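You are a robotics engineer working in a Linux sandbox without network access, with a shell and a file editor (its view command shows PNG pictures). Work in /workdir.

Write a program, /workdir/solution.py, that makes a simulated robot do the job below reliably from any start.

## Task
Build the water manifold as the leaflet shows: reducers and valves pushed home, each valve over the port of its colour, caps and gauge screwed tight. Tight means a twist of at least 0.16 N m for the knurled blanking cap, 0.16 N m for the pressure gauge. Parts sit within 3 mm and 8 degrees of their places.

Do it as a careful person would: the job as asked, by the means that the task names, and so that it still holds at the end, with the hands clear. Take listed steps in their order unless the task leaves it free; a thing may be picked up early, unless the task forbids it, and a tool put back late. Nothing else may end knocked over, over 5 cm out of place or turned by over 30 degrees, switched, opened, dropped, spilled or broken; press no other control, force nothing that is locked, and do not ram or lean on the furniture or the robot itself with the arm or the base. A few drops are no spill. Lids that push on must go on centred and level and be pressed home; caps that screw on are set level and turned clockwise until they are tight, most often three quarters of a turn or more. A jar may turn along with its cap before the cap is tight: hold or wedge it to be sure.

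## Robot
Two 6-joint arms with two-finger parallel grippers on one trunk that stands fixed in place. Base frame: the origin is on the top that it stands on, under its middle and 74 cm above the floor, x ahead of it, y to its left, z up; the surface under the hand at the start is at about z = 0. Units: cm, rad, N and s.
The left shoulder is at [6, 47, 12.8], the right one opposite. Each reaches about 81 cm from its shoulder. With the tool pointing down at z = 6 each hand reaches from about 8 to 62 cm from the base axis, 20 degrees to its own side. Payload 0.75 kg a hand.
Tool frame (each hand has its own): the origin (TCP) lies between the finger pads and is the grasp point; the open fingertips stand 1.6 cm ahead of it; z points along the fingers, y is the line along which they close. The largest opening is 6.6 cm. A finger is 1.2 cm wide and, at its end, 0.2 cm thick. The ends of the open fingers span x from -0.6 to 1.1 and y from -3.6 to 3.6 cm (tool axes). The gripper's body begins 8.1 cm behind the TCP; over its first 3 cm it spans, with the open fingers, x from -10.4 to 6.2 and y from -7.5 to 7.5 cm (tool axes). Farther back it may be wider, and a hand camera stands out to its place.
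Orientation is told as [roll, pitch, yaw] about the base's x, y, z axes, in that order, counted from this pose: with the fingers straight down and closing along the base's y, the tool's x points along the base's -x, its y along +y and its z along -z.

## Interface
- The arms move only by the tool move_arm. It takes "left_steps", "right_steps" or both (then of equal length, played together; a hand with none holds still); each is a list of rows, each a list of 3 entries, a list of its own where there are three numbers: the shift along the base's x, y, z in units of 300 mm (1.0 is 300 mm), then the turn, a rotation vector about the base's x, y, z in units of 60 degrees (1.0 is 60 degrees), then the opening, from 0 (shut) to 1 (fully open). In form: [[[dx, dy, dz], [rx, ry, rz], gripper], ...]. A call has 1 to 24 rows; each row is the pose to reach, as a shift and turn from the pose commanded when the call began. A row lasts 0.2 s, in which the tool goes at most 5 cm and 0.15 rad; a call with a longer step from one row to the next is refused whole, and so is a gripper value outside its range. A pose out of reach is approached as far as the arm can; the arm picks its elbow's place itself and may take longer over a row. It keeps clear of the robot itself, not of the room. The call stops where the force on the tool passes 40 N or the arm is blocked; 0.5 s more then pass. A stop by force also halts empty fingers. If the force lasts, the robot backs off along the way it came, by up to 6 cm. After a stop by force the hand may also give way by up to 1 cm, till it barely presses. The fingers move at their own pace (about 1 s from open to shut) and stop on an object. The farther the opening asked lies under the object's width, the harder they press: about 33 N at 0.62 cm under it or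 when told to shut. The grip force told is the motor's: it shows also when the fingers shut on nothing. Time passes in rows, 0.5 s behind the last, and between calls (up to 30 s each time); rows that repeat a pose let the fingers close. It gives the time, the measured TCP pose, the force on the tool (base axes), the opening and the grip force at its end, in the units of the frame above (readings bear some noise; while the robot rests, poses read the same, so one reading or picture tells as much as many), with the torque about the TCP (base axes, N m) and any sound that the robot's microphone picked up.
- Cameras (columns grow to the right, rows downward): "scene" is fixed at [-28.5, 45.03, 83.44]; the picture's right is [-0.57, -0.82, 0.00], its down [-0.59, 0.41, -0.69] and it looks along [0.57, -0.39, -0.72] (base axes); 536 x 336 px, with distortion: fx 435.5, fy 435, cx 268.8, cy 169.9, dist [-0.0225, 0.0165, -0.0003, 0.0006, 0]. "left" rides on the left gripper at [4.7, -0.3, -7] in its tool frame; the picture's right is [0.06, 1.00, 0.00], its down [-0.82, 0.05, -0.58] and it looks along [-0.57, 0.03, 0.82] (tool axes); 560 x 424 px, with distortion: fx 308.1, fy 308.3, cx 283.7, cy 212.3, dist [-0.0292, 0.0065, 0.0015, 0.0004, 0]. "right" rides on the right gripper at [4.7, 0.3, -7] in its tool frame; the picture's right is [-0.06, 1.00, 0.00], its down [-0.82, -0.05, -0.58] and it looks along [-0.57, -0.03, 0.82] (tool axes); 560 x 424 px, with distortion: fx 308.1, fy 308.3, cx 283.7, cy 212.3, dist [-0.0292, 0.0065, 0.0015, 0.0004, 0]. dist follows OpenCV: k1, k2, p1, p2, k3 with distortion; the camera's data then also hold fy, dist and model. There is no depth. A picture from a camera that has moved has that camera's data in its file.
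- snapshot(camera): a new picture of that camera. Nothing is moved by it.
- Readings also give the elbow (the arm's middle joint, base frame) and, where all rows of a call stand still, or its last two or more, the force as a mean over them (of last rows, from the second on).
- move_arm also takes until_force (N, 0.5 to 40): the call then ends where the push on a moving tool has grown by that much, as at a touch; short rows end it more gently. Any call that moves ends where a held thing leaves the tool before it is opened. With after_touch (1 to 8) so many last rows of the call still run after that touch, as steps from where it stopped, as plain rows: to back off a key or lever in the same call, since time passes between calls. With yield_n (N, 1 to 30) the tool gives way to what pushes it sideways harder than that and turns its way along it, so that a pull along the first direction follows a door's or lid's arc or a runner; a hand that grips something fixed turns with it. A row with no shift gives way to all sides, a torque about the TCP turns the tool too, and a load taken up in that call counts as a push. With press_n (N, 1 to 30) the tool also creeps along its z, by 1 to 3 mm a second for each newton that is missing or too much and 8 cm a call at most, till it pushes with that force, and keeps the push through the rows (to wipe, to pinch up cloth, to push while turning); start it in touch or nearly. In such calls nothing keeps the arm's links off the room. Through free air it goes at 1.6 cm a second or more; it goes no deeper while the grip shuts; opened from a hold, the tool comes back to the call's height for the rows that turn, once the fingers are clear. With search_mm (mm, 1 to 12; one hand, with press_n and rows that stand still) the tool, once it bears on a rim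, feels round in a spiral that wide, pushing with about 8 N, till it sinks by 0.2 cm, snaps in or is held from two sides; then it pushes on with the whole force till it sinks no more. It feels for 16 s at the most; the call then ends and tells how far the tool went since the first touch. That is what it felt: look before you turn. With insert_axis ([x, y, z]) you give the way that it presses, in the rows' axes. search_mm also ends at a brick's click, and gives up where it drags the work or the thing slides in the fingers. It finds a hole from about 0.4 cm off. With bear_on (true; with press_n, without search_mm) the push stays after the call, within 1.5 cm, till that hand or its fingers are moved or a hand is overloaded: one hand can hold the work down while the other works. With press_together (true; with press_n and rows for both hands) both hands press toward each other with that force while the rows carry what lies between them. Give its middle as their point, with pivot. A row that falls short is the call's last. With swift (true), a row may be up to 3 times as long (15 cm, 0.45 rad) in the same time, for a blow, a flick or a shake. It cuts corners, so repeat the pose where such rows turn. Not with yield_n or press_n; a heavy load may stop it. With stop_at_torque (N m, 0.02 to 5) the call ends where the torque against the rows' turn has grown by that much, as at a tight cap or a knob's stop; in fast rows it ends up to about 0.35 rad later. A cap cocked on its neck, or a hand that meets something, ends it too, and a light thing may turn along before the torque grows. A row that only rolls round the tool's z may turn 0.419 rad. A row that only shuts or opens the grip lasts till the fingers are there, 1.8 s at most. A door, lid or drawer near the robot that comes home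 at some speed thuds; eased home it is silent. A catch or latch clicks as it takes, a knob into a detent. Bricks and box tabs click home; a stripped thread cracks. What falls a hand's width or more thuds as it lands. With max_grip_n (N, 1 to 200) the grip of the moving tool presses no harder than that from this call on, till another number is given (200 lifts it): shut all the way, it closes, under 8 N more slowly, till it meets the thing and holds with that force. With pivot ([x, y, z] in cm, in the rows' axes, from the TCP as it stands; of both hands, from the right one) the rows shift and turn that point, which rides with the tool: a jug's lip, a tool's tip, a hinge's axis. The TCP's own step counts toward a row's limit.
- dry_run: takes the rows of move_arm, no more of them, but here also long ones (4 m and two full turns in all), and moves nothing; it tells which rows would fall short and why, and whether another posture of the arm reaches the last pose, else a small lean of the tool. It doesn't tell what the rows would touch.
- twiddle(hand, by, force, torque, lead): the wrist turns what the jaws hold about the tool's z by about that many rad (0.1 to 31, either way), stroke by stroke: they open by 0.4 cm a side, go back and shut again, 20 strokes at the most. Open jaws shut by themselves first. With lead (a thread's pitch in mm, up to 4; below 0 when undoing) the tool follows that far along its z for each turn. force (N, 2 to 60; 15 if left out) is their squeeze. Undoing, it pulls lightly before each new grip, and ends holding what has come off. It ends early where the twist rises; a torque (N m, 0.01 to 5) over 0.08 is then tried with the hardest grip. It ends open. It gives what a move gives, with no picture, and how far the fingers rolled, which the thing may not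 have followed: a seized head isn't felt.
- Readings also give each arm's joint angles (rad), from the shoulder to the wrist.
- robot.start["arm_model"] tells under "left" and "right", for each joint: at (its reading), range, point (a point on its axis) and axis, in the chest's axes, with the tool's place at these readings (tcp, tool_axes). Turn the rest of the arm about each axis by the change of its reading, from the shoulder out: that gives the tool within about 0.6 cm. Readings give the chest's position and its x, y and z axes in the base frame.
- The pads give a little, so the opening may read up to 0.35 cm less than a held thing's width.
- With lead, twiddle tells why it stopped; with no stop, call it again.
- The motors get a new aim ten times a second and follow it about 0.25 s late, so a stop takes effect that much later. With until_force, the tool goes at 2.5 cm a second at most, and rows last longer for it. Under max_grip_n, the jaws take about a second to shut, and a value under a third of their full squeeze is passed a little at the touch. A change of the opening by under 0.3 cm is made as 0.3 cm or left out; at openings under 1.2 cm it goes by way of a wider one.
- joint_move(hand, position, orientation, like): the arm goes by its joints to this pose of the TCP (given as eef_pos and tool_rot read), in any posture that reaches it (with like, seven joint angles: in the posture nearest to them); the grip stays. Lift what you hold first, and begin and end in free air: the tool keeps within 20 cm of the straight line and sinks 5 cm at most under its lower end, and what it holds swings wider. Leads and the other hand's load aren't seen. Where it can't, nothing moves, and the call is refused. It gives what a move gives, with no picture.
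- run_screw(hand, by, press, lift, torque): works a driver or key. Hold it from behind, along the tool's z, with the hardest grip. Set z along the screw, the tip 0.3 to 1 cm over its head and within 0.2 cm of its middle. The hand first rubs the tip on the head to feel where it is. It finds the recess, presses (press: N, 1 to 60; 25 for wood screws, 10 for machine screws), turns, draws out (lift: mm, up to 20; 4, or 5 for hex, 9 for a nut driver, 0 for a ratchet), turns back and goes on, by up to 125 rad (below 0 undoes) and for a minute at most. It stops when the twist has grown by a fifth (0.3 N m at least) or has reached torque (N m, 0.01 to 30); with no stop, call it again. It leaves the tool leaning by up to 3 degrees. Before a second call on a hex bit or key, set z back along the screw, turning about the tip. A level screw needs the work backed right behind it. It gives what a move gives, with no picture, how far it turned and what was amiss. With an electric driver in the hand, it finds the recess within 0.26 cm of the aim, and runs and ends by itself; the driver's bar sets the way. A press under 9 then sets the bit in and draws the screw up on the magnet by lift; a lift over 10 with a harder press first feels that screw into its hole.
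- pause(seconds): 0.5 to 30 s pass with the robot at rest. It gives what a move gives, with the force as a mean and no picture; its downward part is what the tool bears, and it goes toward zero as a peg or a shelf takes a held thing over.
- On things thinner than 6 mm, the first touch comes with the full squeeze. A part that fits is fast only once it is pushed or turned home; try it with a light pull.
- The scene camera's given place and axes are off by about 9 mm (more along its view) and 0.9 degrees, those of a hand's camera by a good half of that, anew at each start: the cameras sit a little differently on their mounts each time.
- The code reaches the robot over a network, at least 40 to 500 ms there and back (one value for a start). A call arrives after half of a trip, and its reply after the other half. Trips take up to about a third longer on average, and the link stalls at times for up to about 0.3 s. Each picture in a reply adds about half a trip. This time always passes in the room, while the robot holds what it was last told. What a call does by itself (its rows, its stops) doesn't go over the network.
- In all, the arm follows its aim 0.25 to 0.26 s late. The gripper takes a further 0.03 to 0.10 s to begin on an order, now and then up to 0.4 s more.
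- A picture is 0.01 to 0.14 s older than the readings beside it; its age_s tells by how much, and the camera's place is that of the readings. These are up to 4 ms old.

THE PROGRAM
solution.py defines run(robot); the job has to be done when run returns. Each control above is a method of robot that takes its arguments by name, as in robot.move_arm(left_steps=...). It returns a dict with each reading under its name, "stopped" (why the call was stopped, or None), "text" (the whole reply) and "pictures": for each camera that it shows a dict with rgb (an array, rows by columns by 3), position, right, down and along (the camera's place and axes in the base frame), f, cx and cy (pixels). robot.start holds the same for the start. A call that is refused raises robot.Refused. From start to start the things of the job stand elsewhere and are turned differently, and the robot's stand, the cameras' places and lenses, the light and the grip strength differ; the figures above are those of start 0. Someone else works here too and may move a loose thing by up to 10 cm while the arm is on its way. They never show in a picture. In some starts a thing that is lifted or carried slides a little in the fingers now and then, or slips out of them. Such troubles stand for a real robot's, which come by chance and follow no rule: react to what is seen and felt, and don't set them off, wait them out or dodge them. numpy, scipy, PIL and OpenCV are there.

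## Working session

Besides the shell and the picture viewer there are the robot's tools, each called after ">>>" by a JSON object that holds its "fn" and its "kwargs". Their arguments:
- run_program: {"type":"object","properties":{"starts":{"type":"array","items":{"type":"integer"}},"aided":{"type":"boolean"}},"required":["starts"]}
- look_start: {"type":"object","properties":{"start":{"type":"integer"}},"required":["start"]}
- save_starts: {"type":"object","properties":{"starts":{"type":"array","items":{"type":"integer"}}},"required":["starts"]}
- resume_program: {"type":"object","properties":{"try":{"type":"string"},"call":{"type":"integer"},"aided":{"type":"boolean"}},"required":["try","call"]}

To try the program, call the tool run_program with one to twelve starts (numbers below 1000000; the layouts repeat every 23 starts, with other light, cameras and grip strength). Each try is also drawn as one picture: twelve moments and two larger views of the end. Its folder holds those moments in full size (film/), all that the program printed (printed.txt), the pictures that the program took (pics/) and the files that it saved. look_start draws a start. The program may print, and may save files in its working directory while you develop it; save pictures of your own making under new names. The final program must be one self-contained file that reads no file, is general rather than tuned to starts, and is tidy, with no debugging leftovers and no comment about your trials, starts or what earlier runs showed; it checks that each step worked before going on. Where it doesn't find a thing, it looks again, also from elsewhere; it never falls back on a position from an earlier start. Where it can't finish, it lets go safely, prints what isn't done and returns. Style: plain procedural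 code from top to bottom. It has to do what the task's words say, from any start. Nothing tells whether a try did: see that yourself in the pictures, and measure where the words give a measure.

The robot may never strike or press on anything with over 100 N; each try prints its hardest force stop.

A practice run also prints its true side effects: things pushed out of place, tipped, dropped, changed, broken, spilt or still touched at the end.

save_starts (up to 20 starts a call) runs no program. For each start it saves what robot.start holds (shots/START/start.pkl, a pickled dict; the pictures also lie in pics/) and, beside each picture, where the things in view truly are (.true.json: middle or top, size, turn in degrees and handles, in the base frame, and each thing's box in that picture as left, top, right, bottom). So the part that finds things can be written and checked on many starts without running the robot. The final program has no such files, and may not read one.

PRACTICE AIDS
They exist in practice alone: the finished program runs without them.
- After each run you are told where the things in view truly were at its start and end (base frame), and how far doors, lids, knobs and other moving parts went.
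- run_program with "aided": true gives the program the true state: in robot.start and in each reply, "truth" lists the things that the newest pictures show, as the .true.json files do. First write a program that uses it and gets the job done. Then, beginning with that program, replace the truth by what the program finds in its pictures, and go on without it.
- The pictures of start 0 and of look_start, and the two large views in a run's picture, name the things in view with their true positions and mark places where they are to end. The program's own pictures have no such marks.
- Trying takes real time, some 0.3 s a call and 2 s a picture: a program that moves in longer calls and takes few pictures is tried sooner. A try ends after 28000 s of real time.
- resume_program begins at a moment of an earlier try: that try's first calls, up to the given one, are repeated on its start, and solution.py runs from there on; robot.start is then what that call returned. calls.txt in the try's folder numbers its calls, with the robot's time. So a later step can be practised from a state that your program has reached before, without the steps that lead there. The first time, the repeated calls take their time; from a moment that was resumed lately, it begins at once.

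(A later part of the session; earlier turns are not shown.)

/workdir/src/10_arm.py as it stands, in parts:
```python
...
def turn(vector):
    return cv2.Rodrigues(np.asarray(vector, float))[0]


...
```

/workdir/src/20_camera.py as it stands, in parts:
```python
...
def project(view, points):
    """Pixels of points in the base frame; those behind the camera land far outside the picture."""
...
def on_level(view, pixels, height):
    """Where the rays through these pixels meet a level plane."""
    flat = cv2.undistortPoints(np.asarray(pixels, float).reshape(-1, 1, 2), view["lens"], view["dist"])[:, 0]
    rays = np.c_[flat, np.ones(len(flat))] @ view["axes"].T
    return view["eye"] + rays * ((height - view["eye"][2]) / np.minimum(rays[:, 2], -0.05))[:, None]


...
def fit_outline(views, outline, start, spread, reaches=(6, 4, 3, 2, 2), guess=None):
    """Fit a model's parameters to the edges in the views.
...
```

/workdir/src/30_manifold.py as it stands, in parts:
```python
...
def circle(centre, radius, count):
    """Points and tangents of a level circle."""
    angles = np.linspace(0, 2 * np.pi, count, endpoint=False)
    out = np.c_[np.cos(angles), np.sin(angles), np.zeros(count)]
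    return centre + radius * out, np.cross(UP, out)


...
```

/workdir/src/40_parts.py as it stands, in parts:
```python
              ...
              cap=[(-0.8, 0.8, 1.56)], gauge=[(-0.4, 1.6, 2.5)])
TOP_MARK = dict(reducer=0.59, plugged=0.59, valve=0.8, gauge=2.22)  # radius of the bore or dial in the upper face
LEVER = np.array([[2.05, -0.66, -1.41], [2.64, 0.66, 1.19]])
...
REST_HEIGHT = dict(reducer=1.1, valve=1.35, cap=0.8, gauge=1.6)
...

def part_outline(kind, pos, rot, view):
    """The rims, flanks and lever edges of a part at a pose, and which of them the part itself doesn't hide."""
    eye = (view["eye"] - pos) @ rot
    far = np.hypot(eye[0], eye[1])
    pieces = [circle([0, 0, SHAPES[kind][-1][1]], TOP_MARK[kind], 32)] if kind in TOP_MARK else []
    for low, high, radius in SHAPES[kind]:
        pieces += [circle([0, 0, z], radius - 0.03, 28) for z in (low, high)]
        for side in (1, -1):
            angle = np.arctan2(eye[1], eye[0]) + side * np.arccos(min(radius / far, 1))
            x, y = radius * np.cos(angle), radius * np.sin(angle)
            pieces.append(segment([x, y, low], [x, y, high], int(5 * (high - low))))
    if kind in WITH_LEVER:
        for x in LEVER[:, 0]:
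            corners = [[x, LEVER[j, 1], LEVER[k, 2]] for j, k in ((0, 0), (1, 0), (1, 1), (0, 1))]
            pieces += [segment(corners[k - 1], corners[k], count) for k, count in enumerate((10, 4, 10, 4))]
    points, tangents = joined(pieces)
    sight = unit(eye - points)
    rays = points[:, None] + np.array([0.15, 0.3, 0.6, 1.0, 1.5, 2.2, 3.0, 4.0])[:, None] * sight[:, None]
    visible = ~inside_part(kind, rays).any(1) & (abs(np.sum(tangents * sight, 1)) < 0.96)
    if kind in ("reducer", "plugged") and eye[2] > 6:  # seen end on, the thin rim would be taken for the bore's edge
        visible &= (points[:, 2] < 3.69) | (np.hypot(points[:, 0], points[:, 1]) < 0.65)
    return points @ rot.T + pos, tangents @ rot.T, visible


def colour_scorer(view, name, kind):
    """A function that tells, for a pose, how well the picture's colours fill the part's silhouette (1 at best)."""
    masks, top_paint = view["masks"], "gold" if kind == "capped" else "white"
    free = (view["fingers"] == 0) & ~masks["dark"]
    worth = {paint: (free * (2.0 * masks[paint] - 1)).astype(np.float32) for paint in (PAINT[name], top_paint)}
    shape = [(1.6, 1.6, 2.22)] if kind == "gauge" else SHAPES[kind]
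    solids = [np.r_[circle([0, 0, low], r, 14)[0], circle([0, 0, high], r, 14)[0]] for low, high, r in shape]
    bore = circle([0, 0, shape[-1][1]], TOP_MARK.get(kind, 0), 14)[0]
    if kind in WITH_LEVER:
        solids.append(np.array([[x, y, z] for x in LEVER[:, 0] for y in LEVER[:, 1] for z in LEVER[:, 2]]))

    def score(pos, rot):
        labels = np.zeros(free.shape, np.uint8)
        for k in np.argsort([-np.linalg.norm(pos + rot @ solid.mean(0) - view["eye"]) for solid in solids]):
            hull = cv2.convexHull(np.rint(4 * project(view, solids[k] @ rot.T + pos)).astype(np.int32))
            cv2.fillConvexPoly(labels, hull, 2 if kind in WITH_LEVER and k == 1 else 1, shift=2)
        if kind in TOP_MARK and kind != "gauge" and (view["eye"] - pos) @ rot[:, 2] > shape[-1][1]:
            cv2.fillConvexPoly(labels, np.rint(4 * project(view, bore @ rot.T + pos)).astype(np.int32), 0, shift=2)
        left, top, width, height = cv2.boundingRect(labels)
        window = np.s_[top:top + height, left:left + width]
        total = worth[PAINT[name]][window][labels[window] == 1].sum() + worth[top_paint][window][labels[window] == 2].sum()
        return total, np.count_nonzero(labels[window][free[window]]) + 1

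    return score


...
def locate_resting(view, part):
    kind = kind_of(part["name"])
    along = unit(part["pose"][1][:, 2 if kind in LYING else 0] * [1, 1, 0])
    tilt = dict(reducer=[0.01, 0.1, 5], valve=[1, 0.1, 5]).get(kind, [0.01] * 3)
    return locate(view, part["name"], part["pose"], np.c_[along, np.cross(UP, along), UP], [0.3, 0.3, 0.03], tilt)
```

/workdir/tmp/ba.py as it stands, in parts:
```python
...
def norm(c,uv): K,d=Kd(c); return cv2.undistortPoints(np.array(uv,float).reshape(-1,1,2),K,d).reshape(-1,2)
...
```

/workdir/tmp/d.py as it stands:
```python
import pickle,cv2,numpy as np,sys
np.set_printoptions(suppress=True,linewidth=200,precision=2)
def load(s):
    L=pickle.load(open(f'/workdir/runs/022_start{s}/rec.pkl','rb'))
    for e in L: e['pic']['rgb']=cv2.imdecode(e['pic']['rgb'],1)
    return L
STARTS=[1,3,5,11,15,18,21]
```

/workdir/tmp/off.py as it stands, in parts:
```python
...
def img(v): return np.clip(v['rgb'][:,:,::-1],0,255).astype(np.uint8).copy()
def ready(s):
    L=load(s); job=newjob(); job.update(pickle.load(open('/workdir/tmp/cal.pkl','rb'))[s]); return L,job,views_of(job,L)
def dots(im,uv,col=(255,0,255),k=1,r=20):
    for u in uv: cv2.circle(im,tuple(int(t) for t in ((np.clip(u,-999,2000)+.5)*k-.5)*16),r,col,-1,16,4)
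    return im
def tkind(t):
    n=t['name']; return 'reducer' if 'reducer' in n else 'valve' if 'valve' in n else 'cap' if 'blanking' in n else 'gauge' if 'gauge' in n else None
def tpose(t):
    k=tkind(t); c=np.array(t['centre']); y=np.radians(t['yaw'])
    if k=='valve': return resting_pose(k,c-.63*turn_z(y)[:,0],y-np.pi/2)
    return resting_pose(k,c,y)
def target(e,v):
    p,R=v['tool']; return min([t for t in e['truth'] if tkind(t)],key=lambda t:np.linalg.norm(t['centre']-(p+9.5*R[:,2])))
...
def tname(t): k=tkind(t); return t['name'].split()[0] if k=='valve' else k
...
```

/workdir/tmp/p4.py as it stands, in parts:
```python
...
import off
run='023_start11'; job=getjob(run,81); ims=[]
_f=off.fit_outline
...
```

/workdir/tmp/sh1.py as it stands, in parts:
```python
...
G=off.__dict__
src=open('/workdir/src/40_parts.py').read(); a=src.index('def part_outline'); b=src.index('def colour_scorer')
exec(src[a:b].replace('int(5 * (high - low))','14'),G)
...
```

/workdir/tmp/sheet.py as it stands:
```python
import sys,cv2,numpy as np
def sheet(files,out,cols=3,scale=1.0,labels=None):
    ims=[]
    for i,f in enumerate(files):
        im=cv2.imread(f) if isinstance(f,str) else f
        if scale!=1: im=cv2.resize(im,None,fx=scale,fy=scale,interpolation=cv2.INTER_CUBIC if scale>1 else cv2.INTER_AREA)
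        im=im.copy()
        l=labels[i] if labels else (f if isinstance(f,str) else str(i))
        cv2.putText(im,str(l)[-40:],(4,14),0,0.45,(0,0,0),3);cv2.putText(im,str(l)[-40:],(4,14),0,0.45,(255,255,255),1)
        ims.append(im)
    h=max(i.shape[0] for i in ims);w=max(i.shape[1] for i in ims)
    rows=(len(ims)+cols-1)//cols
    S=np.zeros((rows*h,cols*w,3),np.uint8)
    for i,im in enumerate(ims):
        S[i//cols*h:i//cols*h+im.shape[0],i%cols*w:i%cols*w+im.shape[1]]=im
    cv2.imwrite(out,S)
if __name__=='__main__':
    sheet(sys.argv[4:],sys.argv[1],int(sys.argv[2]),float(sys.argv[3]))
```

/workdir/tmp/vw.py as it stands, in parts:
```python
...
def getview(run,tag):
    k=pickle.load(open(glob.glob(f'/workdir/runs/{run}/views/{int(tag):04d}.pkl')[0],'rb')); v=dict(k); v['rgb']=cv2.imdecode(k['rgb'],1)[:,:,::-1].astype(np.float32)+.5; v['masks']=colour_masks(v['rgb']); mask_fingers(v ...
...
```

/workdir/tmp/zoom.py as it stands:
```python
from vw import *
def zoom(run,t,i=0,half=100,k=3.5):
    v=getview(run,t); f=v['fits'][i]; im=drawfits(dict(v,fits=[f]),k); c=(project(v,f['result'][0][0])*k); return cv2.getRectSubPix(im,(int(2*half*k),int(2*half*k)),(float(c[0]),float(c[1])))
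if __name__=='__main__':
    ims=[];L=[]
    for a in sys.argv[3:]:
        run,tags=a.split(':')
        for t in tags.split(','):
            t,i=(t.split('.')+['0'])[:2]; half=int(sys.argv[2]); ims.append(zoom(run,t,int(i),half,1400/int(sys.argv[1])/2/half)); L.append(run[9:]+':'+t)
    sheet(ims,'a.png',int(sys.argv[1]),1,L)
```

```bash
cd /workdir && cat > lg.sh <<'EOF'
#!/bin/bash
# lg.sh RUN FROMCALL [TOCALL]: the newest stretch of a run's log
awk -v a=${2:-0} -v b=${3:-99999} '$1 ~ /^[0-9]+$/ {c=$1; if (c<last) n=0; last=c} c>=a && c<=b {L[n++]=$0} END{for(i=0;i<n;i++) print L[i]}' /workdir/runs/$1*/out.txt | sed -E 's/ +/ /g; s/\[ /[/g; s/ \]/]/g; s/the commanded pose is.*one//' | cut -c1-${W:-210}
EOF
chmod +x lg.sh; ./lg.sh 032 160
```

```text
 160 388.2 > plug_in right green
 160 388.2 > enter right green
 163 395.3 locate reducer sure 0.92 at [22.01 -1.82 16.64] moved [-0.19 0. 0.26] [-0.3 -1. -0.] tilt 2.1 yaw 179.7 | err [-0.39 0.28 0.24] tilt 2 yaw -84.0
 163 395.3 mouth green [22.72 1.26 7.35] [-0.01 0.04 0.03]
 166 401.0 settle right [22.74 1.27 14.31] 0.110 8 -> 0.104 [2] tcp [22.81 1.31 14.27] z [-0.02 0.] q5 1.23 F [1 2 6] tw -0.03 w 1.35 
 167 402.3 nudge [22.74 1.27 13.21] tcp [22.64 1.32 13.25] z [-0.01 -0.01] q5 1.23 F [0 2 5] tw -0.01 w 1.35 
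 167 402.3 < enter [22.72 1.26 7.35]
 168 404.9 press right 15 9 -> ok [1] tcp [22.66 1.38 11.77] z [-0.01 0.01] q5 1.23 F [1 5 19] tw -0.06 w 1.35 
 169 404.9 reply: None snap
 169 407.4 press right 25 9 -> ok [1] tcp [22.64 1.32 11.14] z [-0.01 0.02] q5 1.23 F [-2 -5 27] tw -0.12 w 1.35 snap
 169 407.4 > withdraw right 3.560 4
 172 411.6 settle right [22.8 1.52 15.15] 1.500 3 -> 0.424 [1] tcp [23.13 1.64 15.54] z [-0.01 0.02] q5 1.23 F [-7 -18 -6] tw 0.01 w 3.57 
 172 411.6 > inspect right reducer[22.7 1.2 8.7]
 175 414.3 locate reducer plugged sure 0.83 at [22.63 1.28 8.88] moved [-0.11 0.06 0.18] [-0.3 0.3 -0.8] tilt 0.4 yaw 179.1 | err [-0.37 0.28 0.18] tilt 0 yaw -83.0
 175 414.3 < inspect True
 176 414.3 tcp [21.35 1.17 17.55] z [-0.01 -0.01] q5 1.26 F [1 3 -6] tw 0.00 w 6.57 M [0.29, 0.02, 0.0] truth [([23.0, 1.0, 8.7], -83.0, 0)]
 176 414.3 > mount green green
 176 414.3 > fetch green green
 176 414.3 choose_grasp (green[7.8 -10.4 1.4]) (right,left) False -> (right,green[7.8 -10.4 1.4]) [0] 
 176 414.3 > pick right green[7.8 -10.4 1.4] False
 181 430.8 locate green sure 0.81 at [8.02 -10.55 1.33] moved [0.05 -0. -0.02] [-1. 0.2 0.7] tilt 90.2 yaw 165.8 | err [-0.28 0.3 -0.02] tilt 90 yaw 165.0
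 182 433.6 settle right [7.26 -10.98 11.12] 1.000 -> 0.265 [0] tcp [7.13 -10.84 11.4] z [0. 0.02] q5 -2.91 F [0 0 4] tw -0.02 w 5.67 
 183 436.0 settle right [7.26 -10.98 4.72] 0.300 -> 0.262 [1] tcp [7.04 -11.08 4.91] z [-0.01 0.] q5 -2.92 F [0 1 5] tw -0.05 w 5.67 
 184 436.0 locate green sure 0.77 at [8.01 -10.56 1.35] moved [-0.01 0.01 0.02] [-0.6 0.3 0.1] tilt 90.4 yaw 165.9 | err [-0.28 0.29 -0.01] tilt 90 yaw 165.0
 189 443.3 settle right [7.25 -10.99 2.14] -> 0.123 [5] tcp [7.19 -10.93 2.23] z [-0. -0.01] q5 -2.93 F [0 -6 1] tw 0.08 w 5.67 
 190 445.1 grip right 4.100 -> True [1] tcp [7.19 -10.93 2.23] z [-0. -0.01] q5 -2.93 F [0 -8 1] tw 0.09 w 4.02 
 191 446.9 settle right [7.19 -10.93 5.23] 0.800 3 -> 0.137 [1] tcp [7.11 -11.03 5.31] z [-0.01 -0.01] q5 -2.94 F [1 2 -8] tw 0.02 w 4.02 
 192 449.2 settle right [7.11 -11.03 10.31] 1.500 3 -> 0.130 [1] tcp [7.09 -10.92 10.21] z [-0. -0.01] q5 -2.94 F [2 1 -8] tw -0.05 w 4.02 
 193 449.2 locate green sure 0.73 at [7.99 -10.58 9.36] moved [-0.02 0.08 0.06] [0.3 -0.7 0.5] tilt 91.6 yaw 166.1 | err [-0.3 0.27 0.01] tilt 90 yaw 164.0
 193 449.2 < pick True
 193 449.2 > hand_over right
 193 449.2 plan_hand_over right -> (([29.79 -1.22 24.18],),1) [0] 
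 197 464.0 locate green sure 0.75 at [30.01 -0.43 24.21] moved [0.02 -0. -0.02] [-0.2 0.5 -0.1] tilt 44.8 yaw -165.0 | err [-0.29 0.21 -0.] tilt 44 yaw -85.0
 200 469.7 locate green sure 0.76 at [30.25 -0.58 23.94] moved [-0.21 0.02 -0.34] [-1.8 -0.7 -1.7] tilt 43.0 yaw -166.7 | err [-0.05 0.08 -0.28] tilt 44 yaw -85.0
 201 472.7 settle left [28.62 3.21 28.43] 0.286 -> 0.172 [1] tcp [28.46 3.26 28.51] z [0.29 -0.62] q5 1.22 F [-4 10 -3] tw 0.06 w 4.65 
 202 472.7 locate green sure 0.79 at [30.32 -0.59 23.94] moved [-0.06 0.01 -0.02] [0.4 -0.8 1.7] tilt 43.1 yaw -166.0 | err [-0.08 0.06 -0.26] tilt 44 yaw -85.0
 206 479.2 settle left [29.72 1.14 25.93] 0.150 -> 0.104 [4] tcp [29.68 1.17 25.79] z [0.28 -0.63] q5 1.23 F [0 0 2] tw -0.07 w 4.65 
 207 480.6 grip left 2.560 -> True [1] tcp [29.51 1.1 25.81] z [0.28 -0.63] q5 1.23 F [-2 4 -1] tw -0.02 w 2.55 
 207 480.6 > withdraw right 5.820 7
 209 484.2 settle right [31.89 -6.05 29.3] 1.500 3 -> 0.200 [1] tcp [31.91 -5.95 29.57] z [-0.29 0.66] q5 1.81 F [0 2 -6] tw 0.04 w 5.82 
 210 488.0 < fetch left
 210 488.0 > plug_in left green
 210 488.0 > enter left green
 212 490.6 locate green sure 0.45 at [21.9 4.28 20.49] moved [-0.21 0.03 0.29] [0.6 -0.9 -1.2] tilt 1.8 yaw -178.9 | err [-0.03 0.07 -0.62] tilt 2 yaw -91.0
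 212 490.6 locate reducer plugged sure 0.62 at [22.59 1.22 8.94] moved [-0.03 -0.07 0.06] [0.8 0.7 -0.5] tilt 1.1 yaw 178.6 | err [-0.41 0.22 0.24] tilt 0 yaw -83.0
 212 490.6 mouth green [22.66 1.19 12.64] [0.01 -0.12 0.06]
 216 497.6 settle left [22.64 1.12 18.91] 0.110 8 -> 0.085 [3] tcp [22.61 1.15 19.04] z [-0.02 0.01] q5 1.20 F [-1 1 1] tw 0.05 w 2.55 
 217 498.9 nudge [22.64 1.12 17.81] tcp [22.75 1.16 17.69] z [-0.01 0.01] q5 1.20 F [1 -5 4] tw 0.04 w 2.55 
 217 498.9 < enter [22.66 1.19 12.64]
 218 501.5 press left 15 9 -> ok [1] tcp [22.69 1.05 16.14] z [-0.01 -0.] q5 1.20 F [2 -5 19] tw 0.01 w 2.55 
 219 501.5 reply: None snap
 219 504.0 press left 25 9 -> ok [1] tcp [22.85 1.05 15.55] z [0. -0.03] q5 1.20 F [-2 3 27] tw 0.02 w 2.55 snap
 219 504.0 > withdraw left 4.660 4
 222 508.4 settle left [22.83 1.15 19.55] 1.500 3 -> 0.121 [1] tcp [22.89 1.05 19.49] z [0.01 -0.02] q5 1.20 F [-6 14 -6] tw 0.01 w 4.65 
 222 508.4 > inspect left green[22.7 1.2 13.2]
 225 510.9 locate green sure 0.78 at [22.9 1.16 13.11] moved [0.17 -0.06 -0.09] [0.2 1.2 -2.3] tilt 1.2 yaw 177.6 | err [-0.13 0.19 -0.08] tilt 1 yaw -92.0
 225 510.9 < inspect True
 225 510.9 > fetch cap green
 225 510.9 choose_grasp (cap[21.2 22.8 0.8],cap[20.4 -31.2 0.8],cap[28.4 -36.2 0.8],cap[10.6 6.6 0.8]) (left,right) False -> (right,cap[28.4 -36.2 0.8]) [0] 
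 225 510.9 > pick right cap[28.4 -36.2 0.8] False
 229 522.5 locate cap sure 0.68 at [28.34 -36.06 0.82] moved [-0.06 -0.06 0.02] [0. 0. 0.] tilt 0.0 yaw 0.0 | err [-0.36 0.24 0.02] tilt 0 yaw -26.0
 230 525.0 settle right [28.34 -36.06 11.35] 1.000 -> 0.507 [0] tcp [28.2 -36.54 11.41] z [0.01 0.] q5 0.44 F [0 1 5] tw -0.04 w 4.80 
 231 527.3 settle right [28.34 -36.06 4.95] 0.300 -> 0.152 [1] tcp [28.33 -35.93 5.08] z [-0. 0.01] q5 0.45 F [1 0 6] tw -0.02 w 4.80 
 232 527.3 locate cap sure 0.48 at [28.46 -36.05 0.83] moved [0.12 0.02 0.01] [0. 0. 0.] tilt 0.0 yaw 0.0 | err [-0.24 0.25 0.03] tilt 0 yaw -26.0
 233 529.7 settle right [28.46 -36.05 2.36] -> 0.051 [1] tcp [28.47 -36.01 2.37] z [-0. 0.] q5 0.46 F [1 0 5] tw -0.06 w 4.80 
 234 531.1 grip right 3.200 -> True [1] tcp [28.46 -36.03 2.32] z [-0. 0.] q5 0.45 F [1 2 6] tw -0.02 w 3.12 
 235 532.8 settle right [28.46 -36.03 5.32] 0.800 3 -> 0.176 [1] tcp [28.61 -35.98 5.47] z [-0. -0.] q5 0.45 F [1 0 -9] tw -0.06 w 3.12 
 236 534.9 settle right [28.61 -35.98 10.47] 1.500 3 -> 0.203 [1] tcp [28.47 -36.07 10.25] z [-0.01 -0.01] q5 0.46 F [1 0 -7] tw -0.02 w 3.12 
 237 534.9 locate cap sure 0.81 at [28.31 -36.11 9.1] moved [0.27 -0.03 -0.33] [-2.8 1.6 0.1] tilt 3.1 yaw -0.2 | err [-0.49 0.29 0.3] tilt 0 yaw -26.0
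 237 534.9 < pick True
 237 534.9 < fetch right
 237 534.9 ck
 237 534.9 > enter right green
 239 539.1 locate cap sure 0.80 at [22.03 -1.55 21.51] moved [-0.01 0.04 0.01] [1. 1.3 -0.1] tilt 3.6 yaw 0.0 | err [-0.47 0.35 0.21] tilt 0 yaw -26.0
 239 539.1 locate green sure 0.74 at [22.75 1.3 13.14] moved [-0.15 0.14 0.03] [-0.8 0.9 2.2] tilt 2.2 yaw 179.8 | err [-0.28 0.31 -0.04] tilt 1 yaw -92.0
 239 539.1 mouth green [22.85 1.34 15.96] [-0.11 0.19 0.03]
 249 559.6 settle right [22.63 1.14 18.46] 0.110 8 -> 0.205 [8] tcp [22.82 1.13 18.56] z [0. 0.] q5 -2.74 F [7 21 5] tw -0.01 w 3.12 
 250 561.0 nudge [22.63 1.14 17.36] tcp [22.69 1.05 18.06] z [0. 0.02] q5 -2.75 F [7 20 8] tw -0.06 w 3.12 
 251 578.3 press right 8 6 search_mm=4 -> ok [1] tcp [22.51 0.99 17.41] z [0.01 0.06] q5 -2.77 F [5 22 14] tw -0.01 w 3.12 
 251 578.3 < enter [22.85 1.34 15.96]
 252 578.3 entered tcp [22.51 0.99 17.41] z [0.01 0.06] q5 -2.77 F [5 22 14] tw -0.01 w 3.12 M [-0.06, 0.15, 0.0] truth [([23.0, 0.8, 16.2], -156.0, 2)]
 253 580.4 press right 5 5 -> ok [1] tcp [22.51 0.99 17.37] z [0.01 0.06] q5 -2.77 F [5 24 15] tw -0.06 w 3.12 
 254 580.4 tcp [22.51 0.99 17.37] z [0.01 0.06] q5 -2.77 F [5 24 15] tw -0.06 w 3.12 M [-0.09, 0.15, -0.05] truth [([23.0, 0.8, 16.2], -156.0, 2)]
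 255 588.2 roll right 5.500 0.230 stop_at_torque=0.100 -> ok [1] tcp [22.53 0.94 17.12] z [0.03 0.07] q5 2.72 F [0 2 -2] tw 0.06 w 3.12 
 256 588.2 tcp [22.53 0.94 17.12] z [0.03 0.07] q5 2.72 F [0 2 -2] tw 0.06 w 3.12 M [0.43, -0.26, 0.06] truth [([23.0, 0.7, 16.0], -108.0, 3)]
 257 588.2 tcp [22.53 0.94 17.12] z [0.03 0.07] q5 2.72 F [0 2 -2] tw 0.06 w 3.12 M [0.43, -0.26, 0.06] truth [([22.3, 0.9, 13.2], -93.0, 3)]
 257 588.2 > grip_again right cap [22.85 1.34 15.96]
 260 592.4 settle right [22.85 1.34 17.1] 0.250 -> 0.098 [1] tcp [22.84 1.28 16.99] z [-0. 0.] q5 2.75 F [-6 -18 -6] tw 0.06 w 4.71 
 261 595.9 roll right -5.496 0.400 -> ok [1] tcp [22.8 1.49 16.99] z [-0.01 -0.] q5 -2.74 F [2 2 3] tw -0.01 w 4.71 
 266 601.7 settle right [22.85 1.34 17.1] -> 0.100 [5] tcp [22.9 1.35 16.96] z [-0. -0.01] q5 -2.75 F [1 4 2] tw 0.00 w 4.71 
 267 603.1 grip right 3.120 -> True [1] tcp [22.8 1.39 16.9] z [-0. -0.01] q5 -2.75 F [2 6 4] tw -0.05 w 3.09 
 268 603.1 tcp [22.8 1.39 16.9] z [-0. -0.01] q5 -2.75 F [2 6 4] tw -0.05 w 3.09 M [0.01, 0.07, -0.05] truth [([23.0, 0.8, 16.0], -111.0, 2)]
 269 612.6 roll right 5.500 0.230 stop_at_torque=0.100 -> ok [1] tcp [22.63 1.64 16.7] z [-0. -0.01] q5 2.74 F [5 17 6] tw 0.10 w 3.09 
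 270 612.6 tcp [22.63 1.64 16.7] z [-0. -0.01] q5 2.74 F [5 17 6] tw 0.10 w 3.09 M [-0.12, 0.01, 0.1] truth [([23.1, 1.0, 15.9], -65.0, 1)]
 271 612.6 tcp [22.63 1.64 16.7] z [-0. -0.01] q5 2.74 F [5 17 6] tw 0.10 w 3.09 M [-0.12, 0.01, 0.1] truth [([22.4, 1.1, 13.3], -96.0, 1)]
 271 612.6 > grip_again right cap [22.85 1.34 15.96]
 274 616.7 settle right [22.85 1.34 17.1] 0.250 -> 0.210 [1] tcp [22.73 1.32 17.24] z [-0.01 -0.02] q5 2.74 F [-3 -8 -6] tw 0.02 w 4.68 
 275 620.2 roll right -5.491 0.400 -> ok [1] tcp [23.05 1.33 17.84] z [0. -0.02] q5 -2.75 F [2 8 3] tw 0.01 w 4.68 
 276 621.5 settle right [22.85 1.34 17.1] -> 0.126 [1] tcp [22.85 1.23 17.04] z [0. -0.01] q5 -2.75 F [8 22 5] tw -0.06 w 4.68 
 277 622.8 grip right 3.120 -> True [1] tcp [22.69 1.27 16.95] z [0. -0.] q5 -2.75 F [6 22 5] tw -0.10 w 3.12 
 278 622.8 tcp [22.69 1.27 16.95] z [0. -0.] q5 -2.75 F [6 22 5] tw -0.10 w 3.12 M [-0.41, 0.06, -0.1] truth [([23.1, 1.0, 15.9], -65.0, 1)]
 279 632.7 roll right 5.500 0.230 stop_at_torque=0.100 -> ok [1] tcp [22.47 1.31 16.94] z [-0.01 -0.01] q5 2.73 F [-2 -3 -5] tw 0.02 w 3.12 
 280 632.7 tcp [22.47 1.31 16.94] z [-0.01 -0.01] q5 2.73 F [-2 -3 -5] tw 0.02 w 3.12 M [0.32, -0.36, 0.02] truth [([22.9, 0.9, 15.8], -19.0, 1)]
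 281 632.7 tcp [22.47 1.31 16.94] z [-0.01 -0.01] q5 2.73 F [-2 -3 -5] tw 0.02 w 3.12 M [0.32, -0.36, 0.02] truth [([22.3, 1.0, 13.3], -97.0, 1)]
 281 632.7 > grip_again right cap [22.85 1.34 15.96]
 284 639.2 roll right -5.487 0.400 -> ok [1] tcp [22.7 1.32 17.1] z [0.01 -0.] q5 -2.74 F [3 10 -1] tw 0.01 w 4.71 
 291 647.2 settle right [22.85 1.34 17.1] -> 0.069 [7] tcp [22.83 1.29 17.15] z [0. 0.01] q5 -2.75 F [6 16 4] tw -0.06 w 4.71 
 292 648.6 grip right 3.120 -> True [1] tcp [22.64 1.36 17.15] z [-0. 0.01] q5 -2.76 F [1 2 1] tw 0.05 w 3.12 
 293 648.6 tcp [22.64 1.36 17.15] z [-0. 0.01] q5 -2.76 F [1 2 1] tw 0.05 w 3.12 M [0.34, -0.07, 0.05] truth [([22.9, 0.9, 15.8], -18.0, 1)]
```

```bash
cd /workdir/tmp && python zoom.py 3 90 032_start11:229,232,237,239,212 027_start11:81
```

```text
(no output)
```

View /workdir/tmp/a.png

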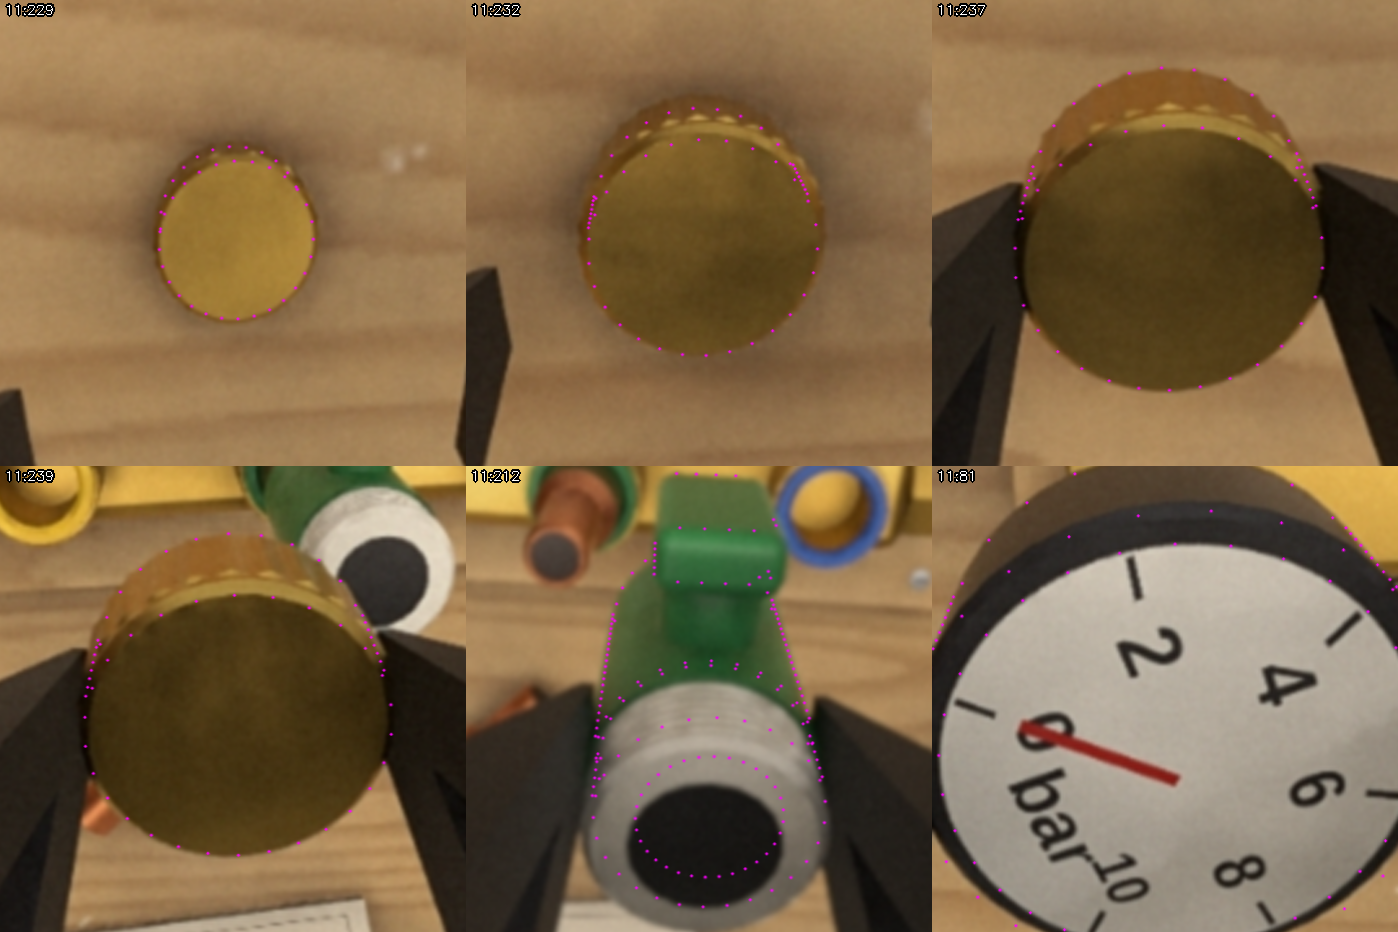

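```bash
cd /workdir/tmp && cat > sh3.py <<'EOF'
from vw import *
import off
G=off.__dict__
src=open('/workdir/src/40_parts.py').read(); a=src.index('def part_outline'); b=src.index('def colour_scorer')
exec(src[a:b].replace('int(5 * (high - low))','8*(high>low)'),G)
kind=sys.argv[1]
def setshape(x):
    if kind=='cap': G['SHAPES']['cap']=[(x[0],x[1],x[2]),(.8,.8,x[3])]
    else: G['SHAPES']['gauge']=[(x[0],x[1],x[2]),(1.6,1.6,x[3])]; G['TOP_MARK']['gauge']=x[4]
X0=np.array([-.8,.62,1.61,1.5]) if kind=='cap' else np.array([-.4,1.45,2.5,2.42,2.22]); n=len(X0)
V=[];P=[];S=[]
for R,t in ([('032_start11',t) for t in (229,232,237,239)] if kind=='cap' else [('027_start11',81)]+[('023_start11',int(f[-8:-4])) for f in sorted(glob.glob('/workdir/runs/023_start11/views/*.pkl'))][:3]):
    v=getview(R,t); f=v['fits'][0]; v['fingers']=cv2.imdecode(f['fingers'],0); v['g']=len(P); V.append(v); p=f['result'][0][0]
    T=min([x for x in v['truth'] if kind in x['name']],key=lambda x:np.linalg.norm(np.array(x['centre'])-p)); P.append((np.array(T['centre'])+[-.3,.28,0],np.eye(3))); S+=[.2,.2,.01,.005,.005,.001]
for s in STARTS[:5]:
    L,job,W=ready(s)
    for e,v in zip(L,W):
        if v['tool'][0][2]<16 and e['truth']:
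            t=target(e,v)
            if tkind(t)==kind:
                best=locate_resting(v,dict(name=tname(t),pose=tpose(t)))
                if best[1]>.45: v['g']=len(P); V.append(v); P.append((np.r_[best[0][0][:2],REST_HEIGHT[kind]],np.eye(3))); S+=[.2,.2,.03,.001,.001,.001]
print(len(V),len(P))
def pose(x,g): d=x[n+6*g:n+6*g+6]; return P[g][0]+d[:3],turn(d[3:])@P[g][1]
def outline(x,v):
    setshape(x); return G['part_outline'](kind,*pose(x,v['g']),v)
x,share,met=fit_outline(V,outline,np.r_[X0,np.zeros(len(S))],np.r_[np.full(n,.1),S],(6,4,3,2,2))
np.set_printoptions(precision=3); print(x[:n],share,met)
for g in range(4): print(x[n+6*g:n+6*g+6])
setshape(x); ims=[]
for v in V[:6]:
    k=2.5; p,t,vis=outline(x,v); im=dots(cv2.resize(img(v),None,fx=k,fy=k,interpolation=cv2.INTER_CUBIC),project(v,p[vis]),k=k,r=16); c=project(v,pose(x,v['g'])[0])*k; ims.append(cv2.getRectSubPix(im,(460,460),(float(c[0]),float(c[1]))))
sheet(ims,kind+'.png',3,1)
EOF
python sh3.py gauge 2>&1 | tail & python sh3.py cap 2>&1| tail; wait; python -c "
import cv2,numpy as np
cv2.imwrite('a.png',cv2.resize(np.vstack([cv2.imread('cap.png'),cv2.imread('gauge.png')[:460]]),None,fx=.85,fy=.85))"
```

```text
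9 9
[-0.663  1.111  2.493  2.26   2.23 ] 0.8680248007085917 980
[ 0.02   0.04   0.037 -0.004  0.001  0.   ]
[ 0.088  0.089  0.002 -0.002  0.001  0.   ]
[ 0.107  0.118 -0.005 -0.001 -0.001  0.   ]
[ 0.005  0.123  0.001  0.005 -0.005 -0.   ]
24 24
[0.036 0.806 1.556 1.56 ] 0.8807495741056218 2068
[-0.056 -0.04   0.007  0.001 -0.003  0.   ]
[ 0.013 -0.023  0.021  0.002 -0.015 -0.   ]
[ 0.015  0.033  0.027 -0.003 -0.02   0.   ]
[-0.011  0.065  0.006 -0.002 -0.006 -0.   ]
```

View /workdir/tmp/a.png

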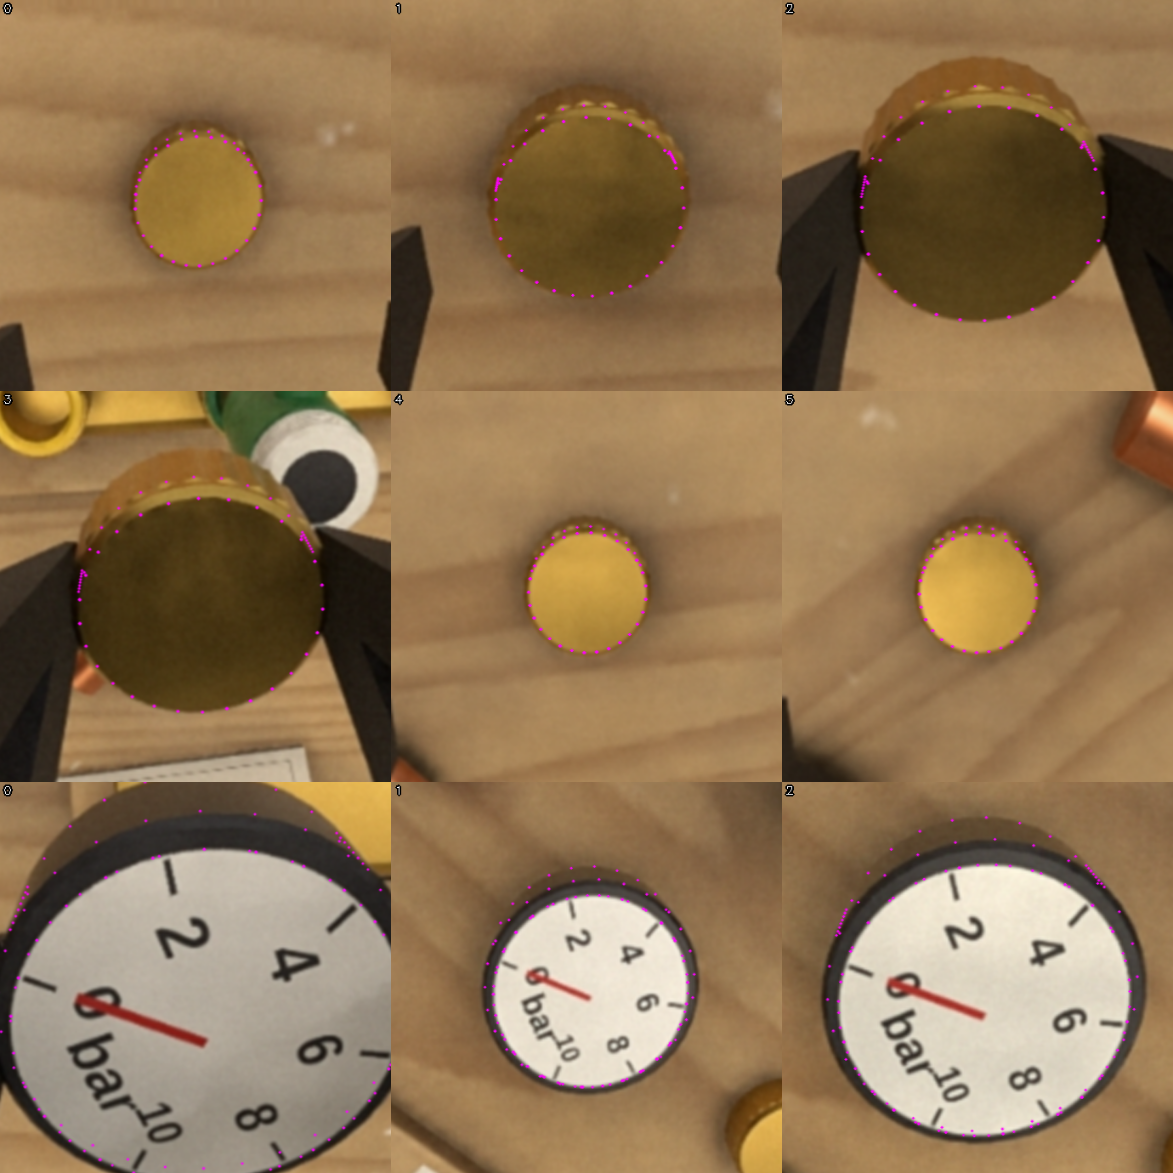

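```bash
cd /workdir/tmp && cat > sh4.py <<'EOF'
from vw import *
np.set_printoptions(precision=3); ims=[]
for t in (232,237,239):
    v=getview('032_start11',t); f=v['fits'][0]; p=f['result'][0][0]
    T=min([x for x in v['truth'] if 'blank' in x['name']],key=lambda x:np.linalg.norm(np.array(x['centre'])-p)); z=T['centre'][2]+.8
    c=on_level(v,project(v,p+.8*f['result'][0][1][:,2]),z)[0]
    def o(x,v): p,tt=circle([x[0],x[1],z],x[2],60); return p,tt,np.ones(60,bool)
    x,s,m=fit_outline([v],o,[c[0],c[1],1.53],np.array([.2,.2,.2]),(4,3,2,2)); print(t,x,s,np.array(T['centre']))
    k=4.5; im=cv2.resize(np.clip(img(v)*1.4,0,255).astype(np.uint8),None,fx=k,fy=k,interpolation=cv2.INTER_CUBIC)
    for dz,r,col in ((0,x[2],(255,0,255)),(-1.6,1.6,(255,255,0)),(-.3,1.6,(0,255,0))): dots(im,project(v,circle([x[0],x[1],z+dz],r,40)[0]),col,k=k,r=20)
    c=project(v,p)*k; ims.append(cv2.getRectSubPix(im,(700,700),(float(c[0]),float(c[1]))))
sheet(ims[:2],'a.png',2,1)
EOF
python sh4.py
```

```text
232 [ 28.429 -36.048   1.567] 0.8166666666666667 [ 28.7 -36.3   0.8]
237 [ 28.523 -36.083   1.558] 0.9302325581395349 [ 28.8 -36.4   8.8]
239 [22.187 -1.556  1.538] 0.9767441860465116 [22.5 -1.9 21.3]
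```

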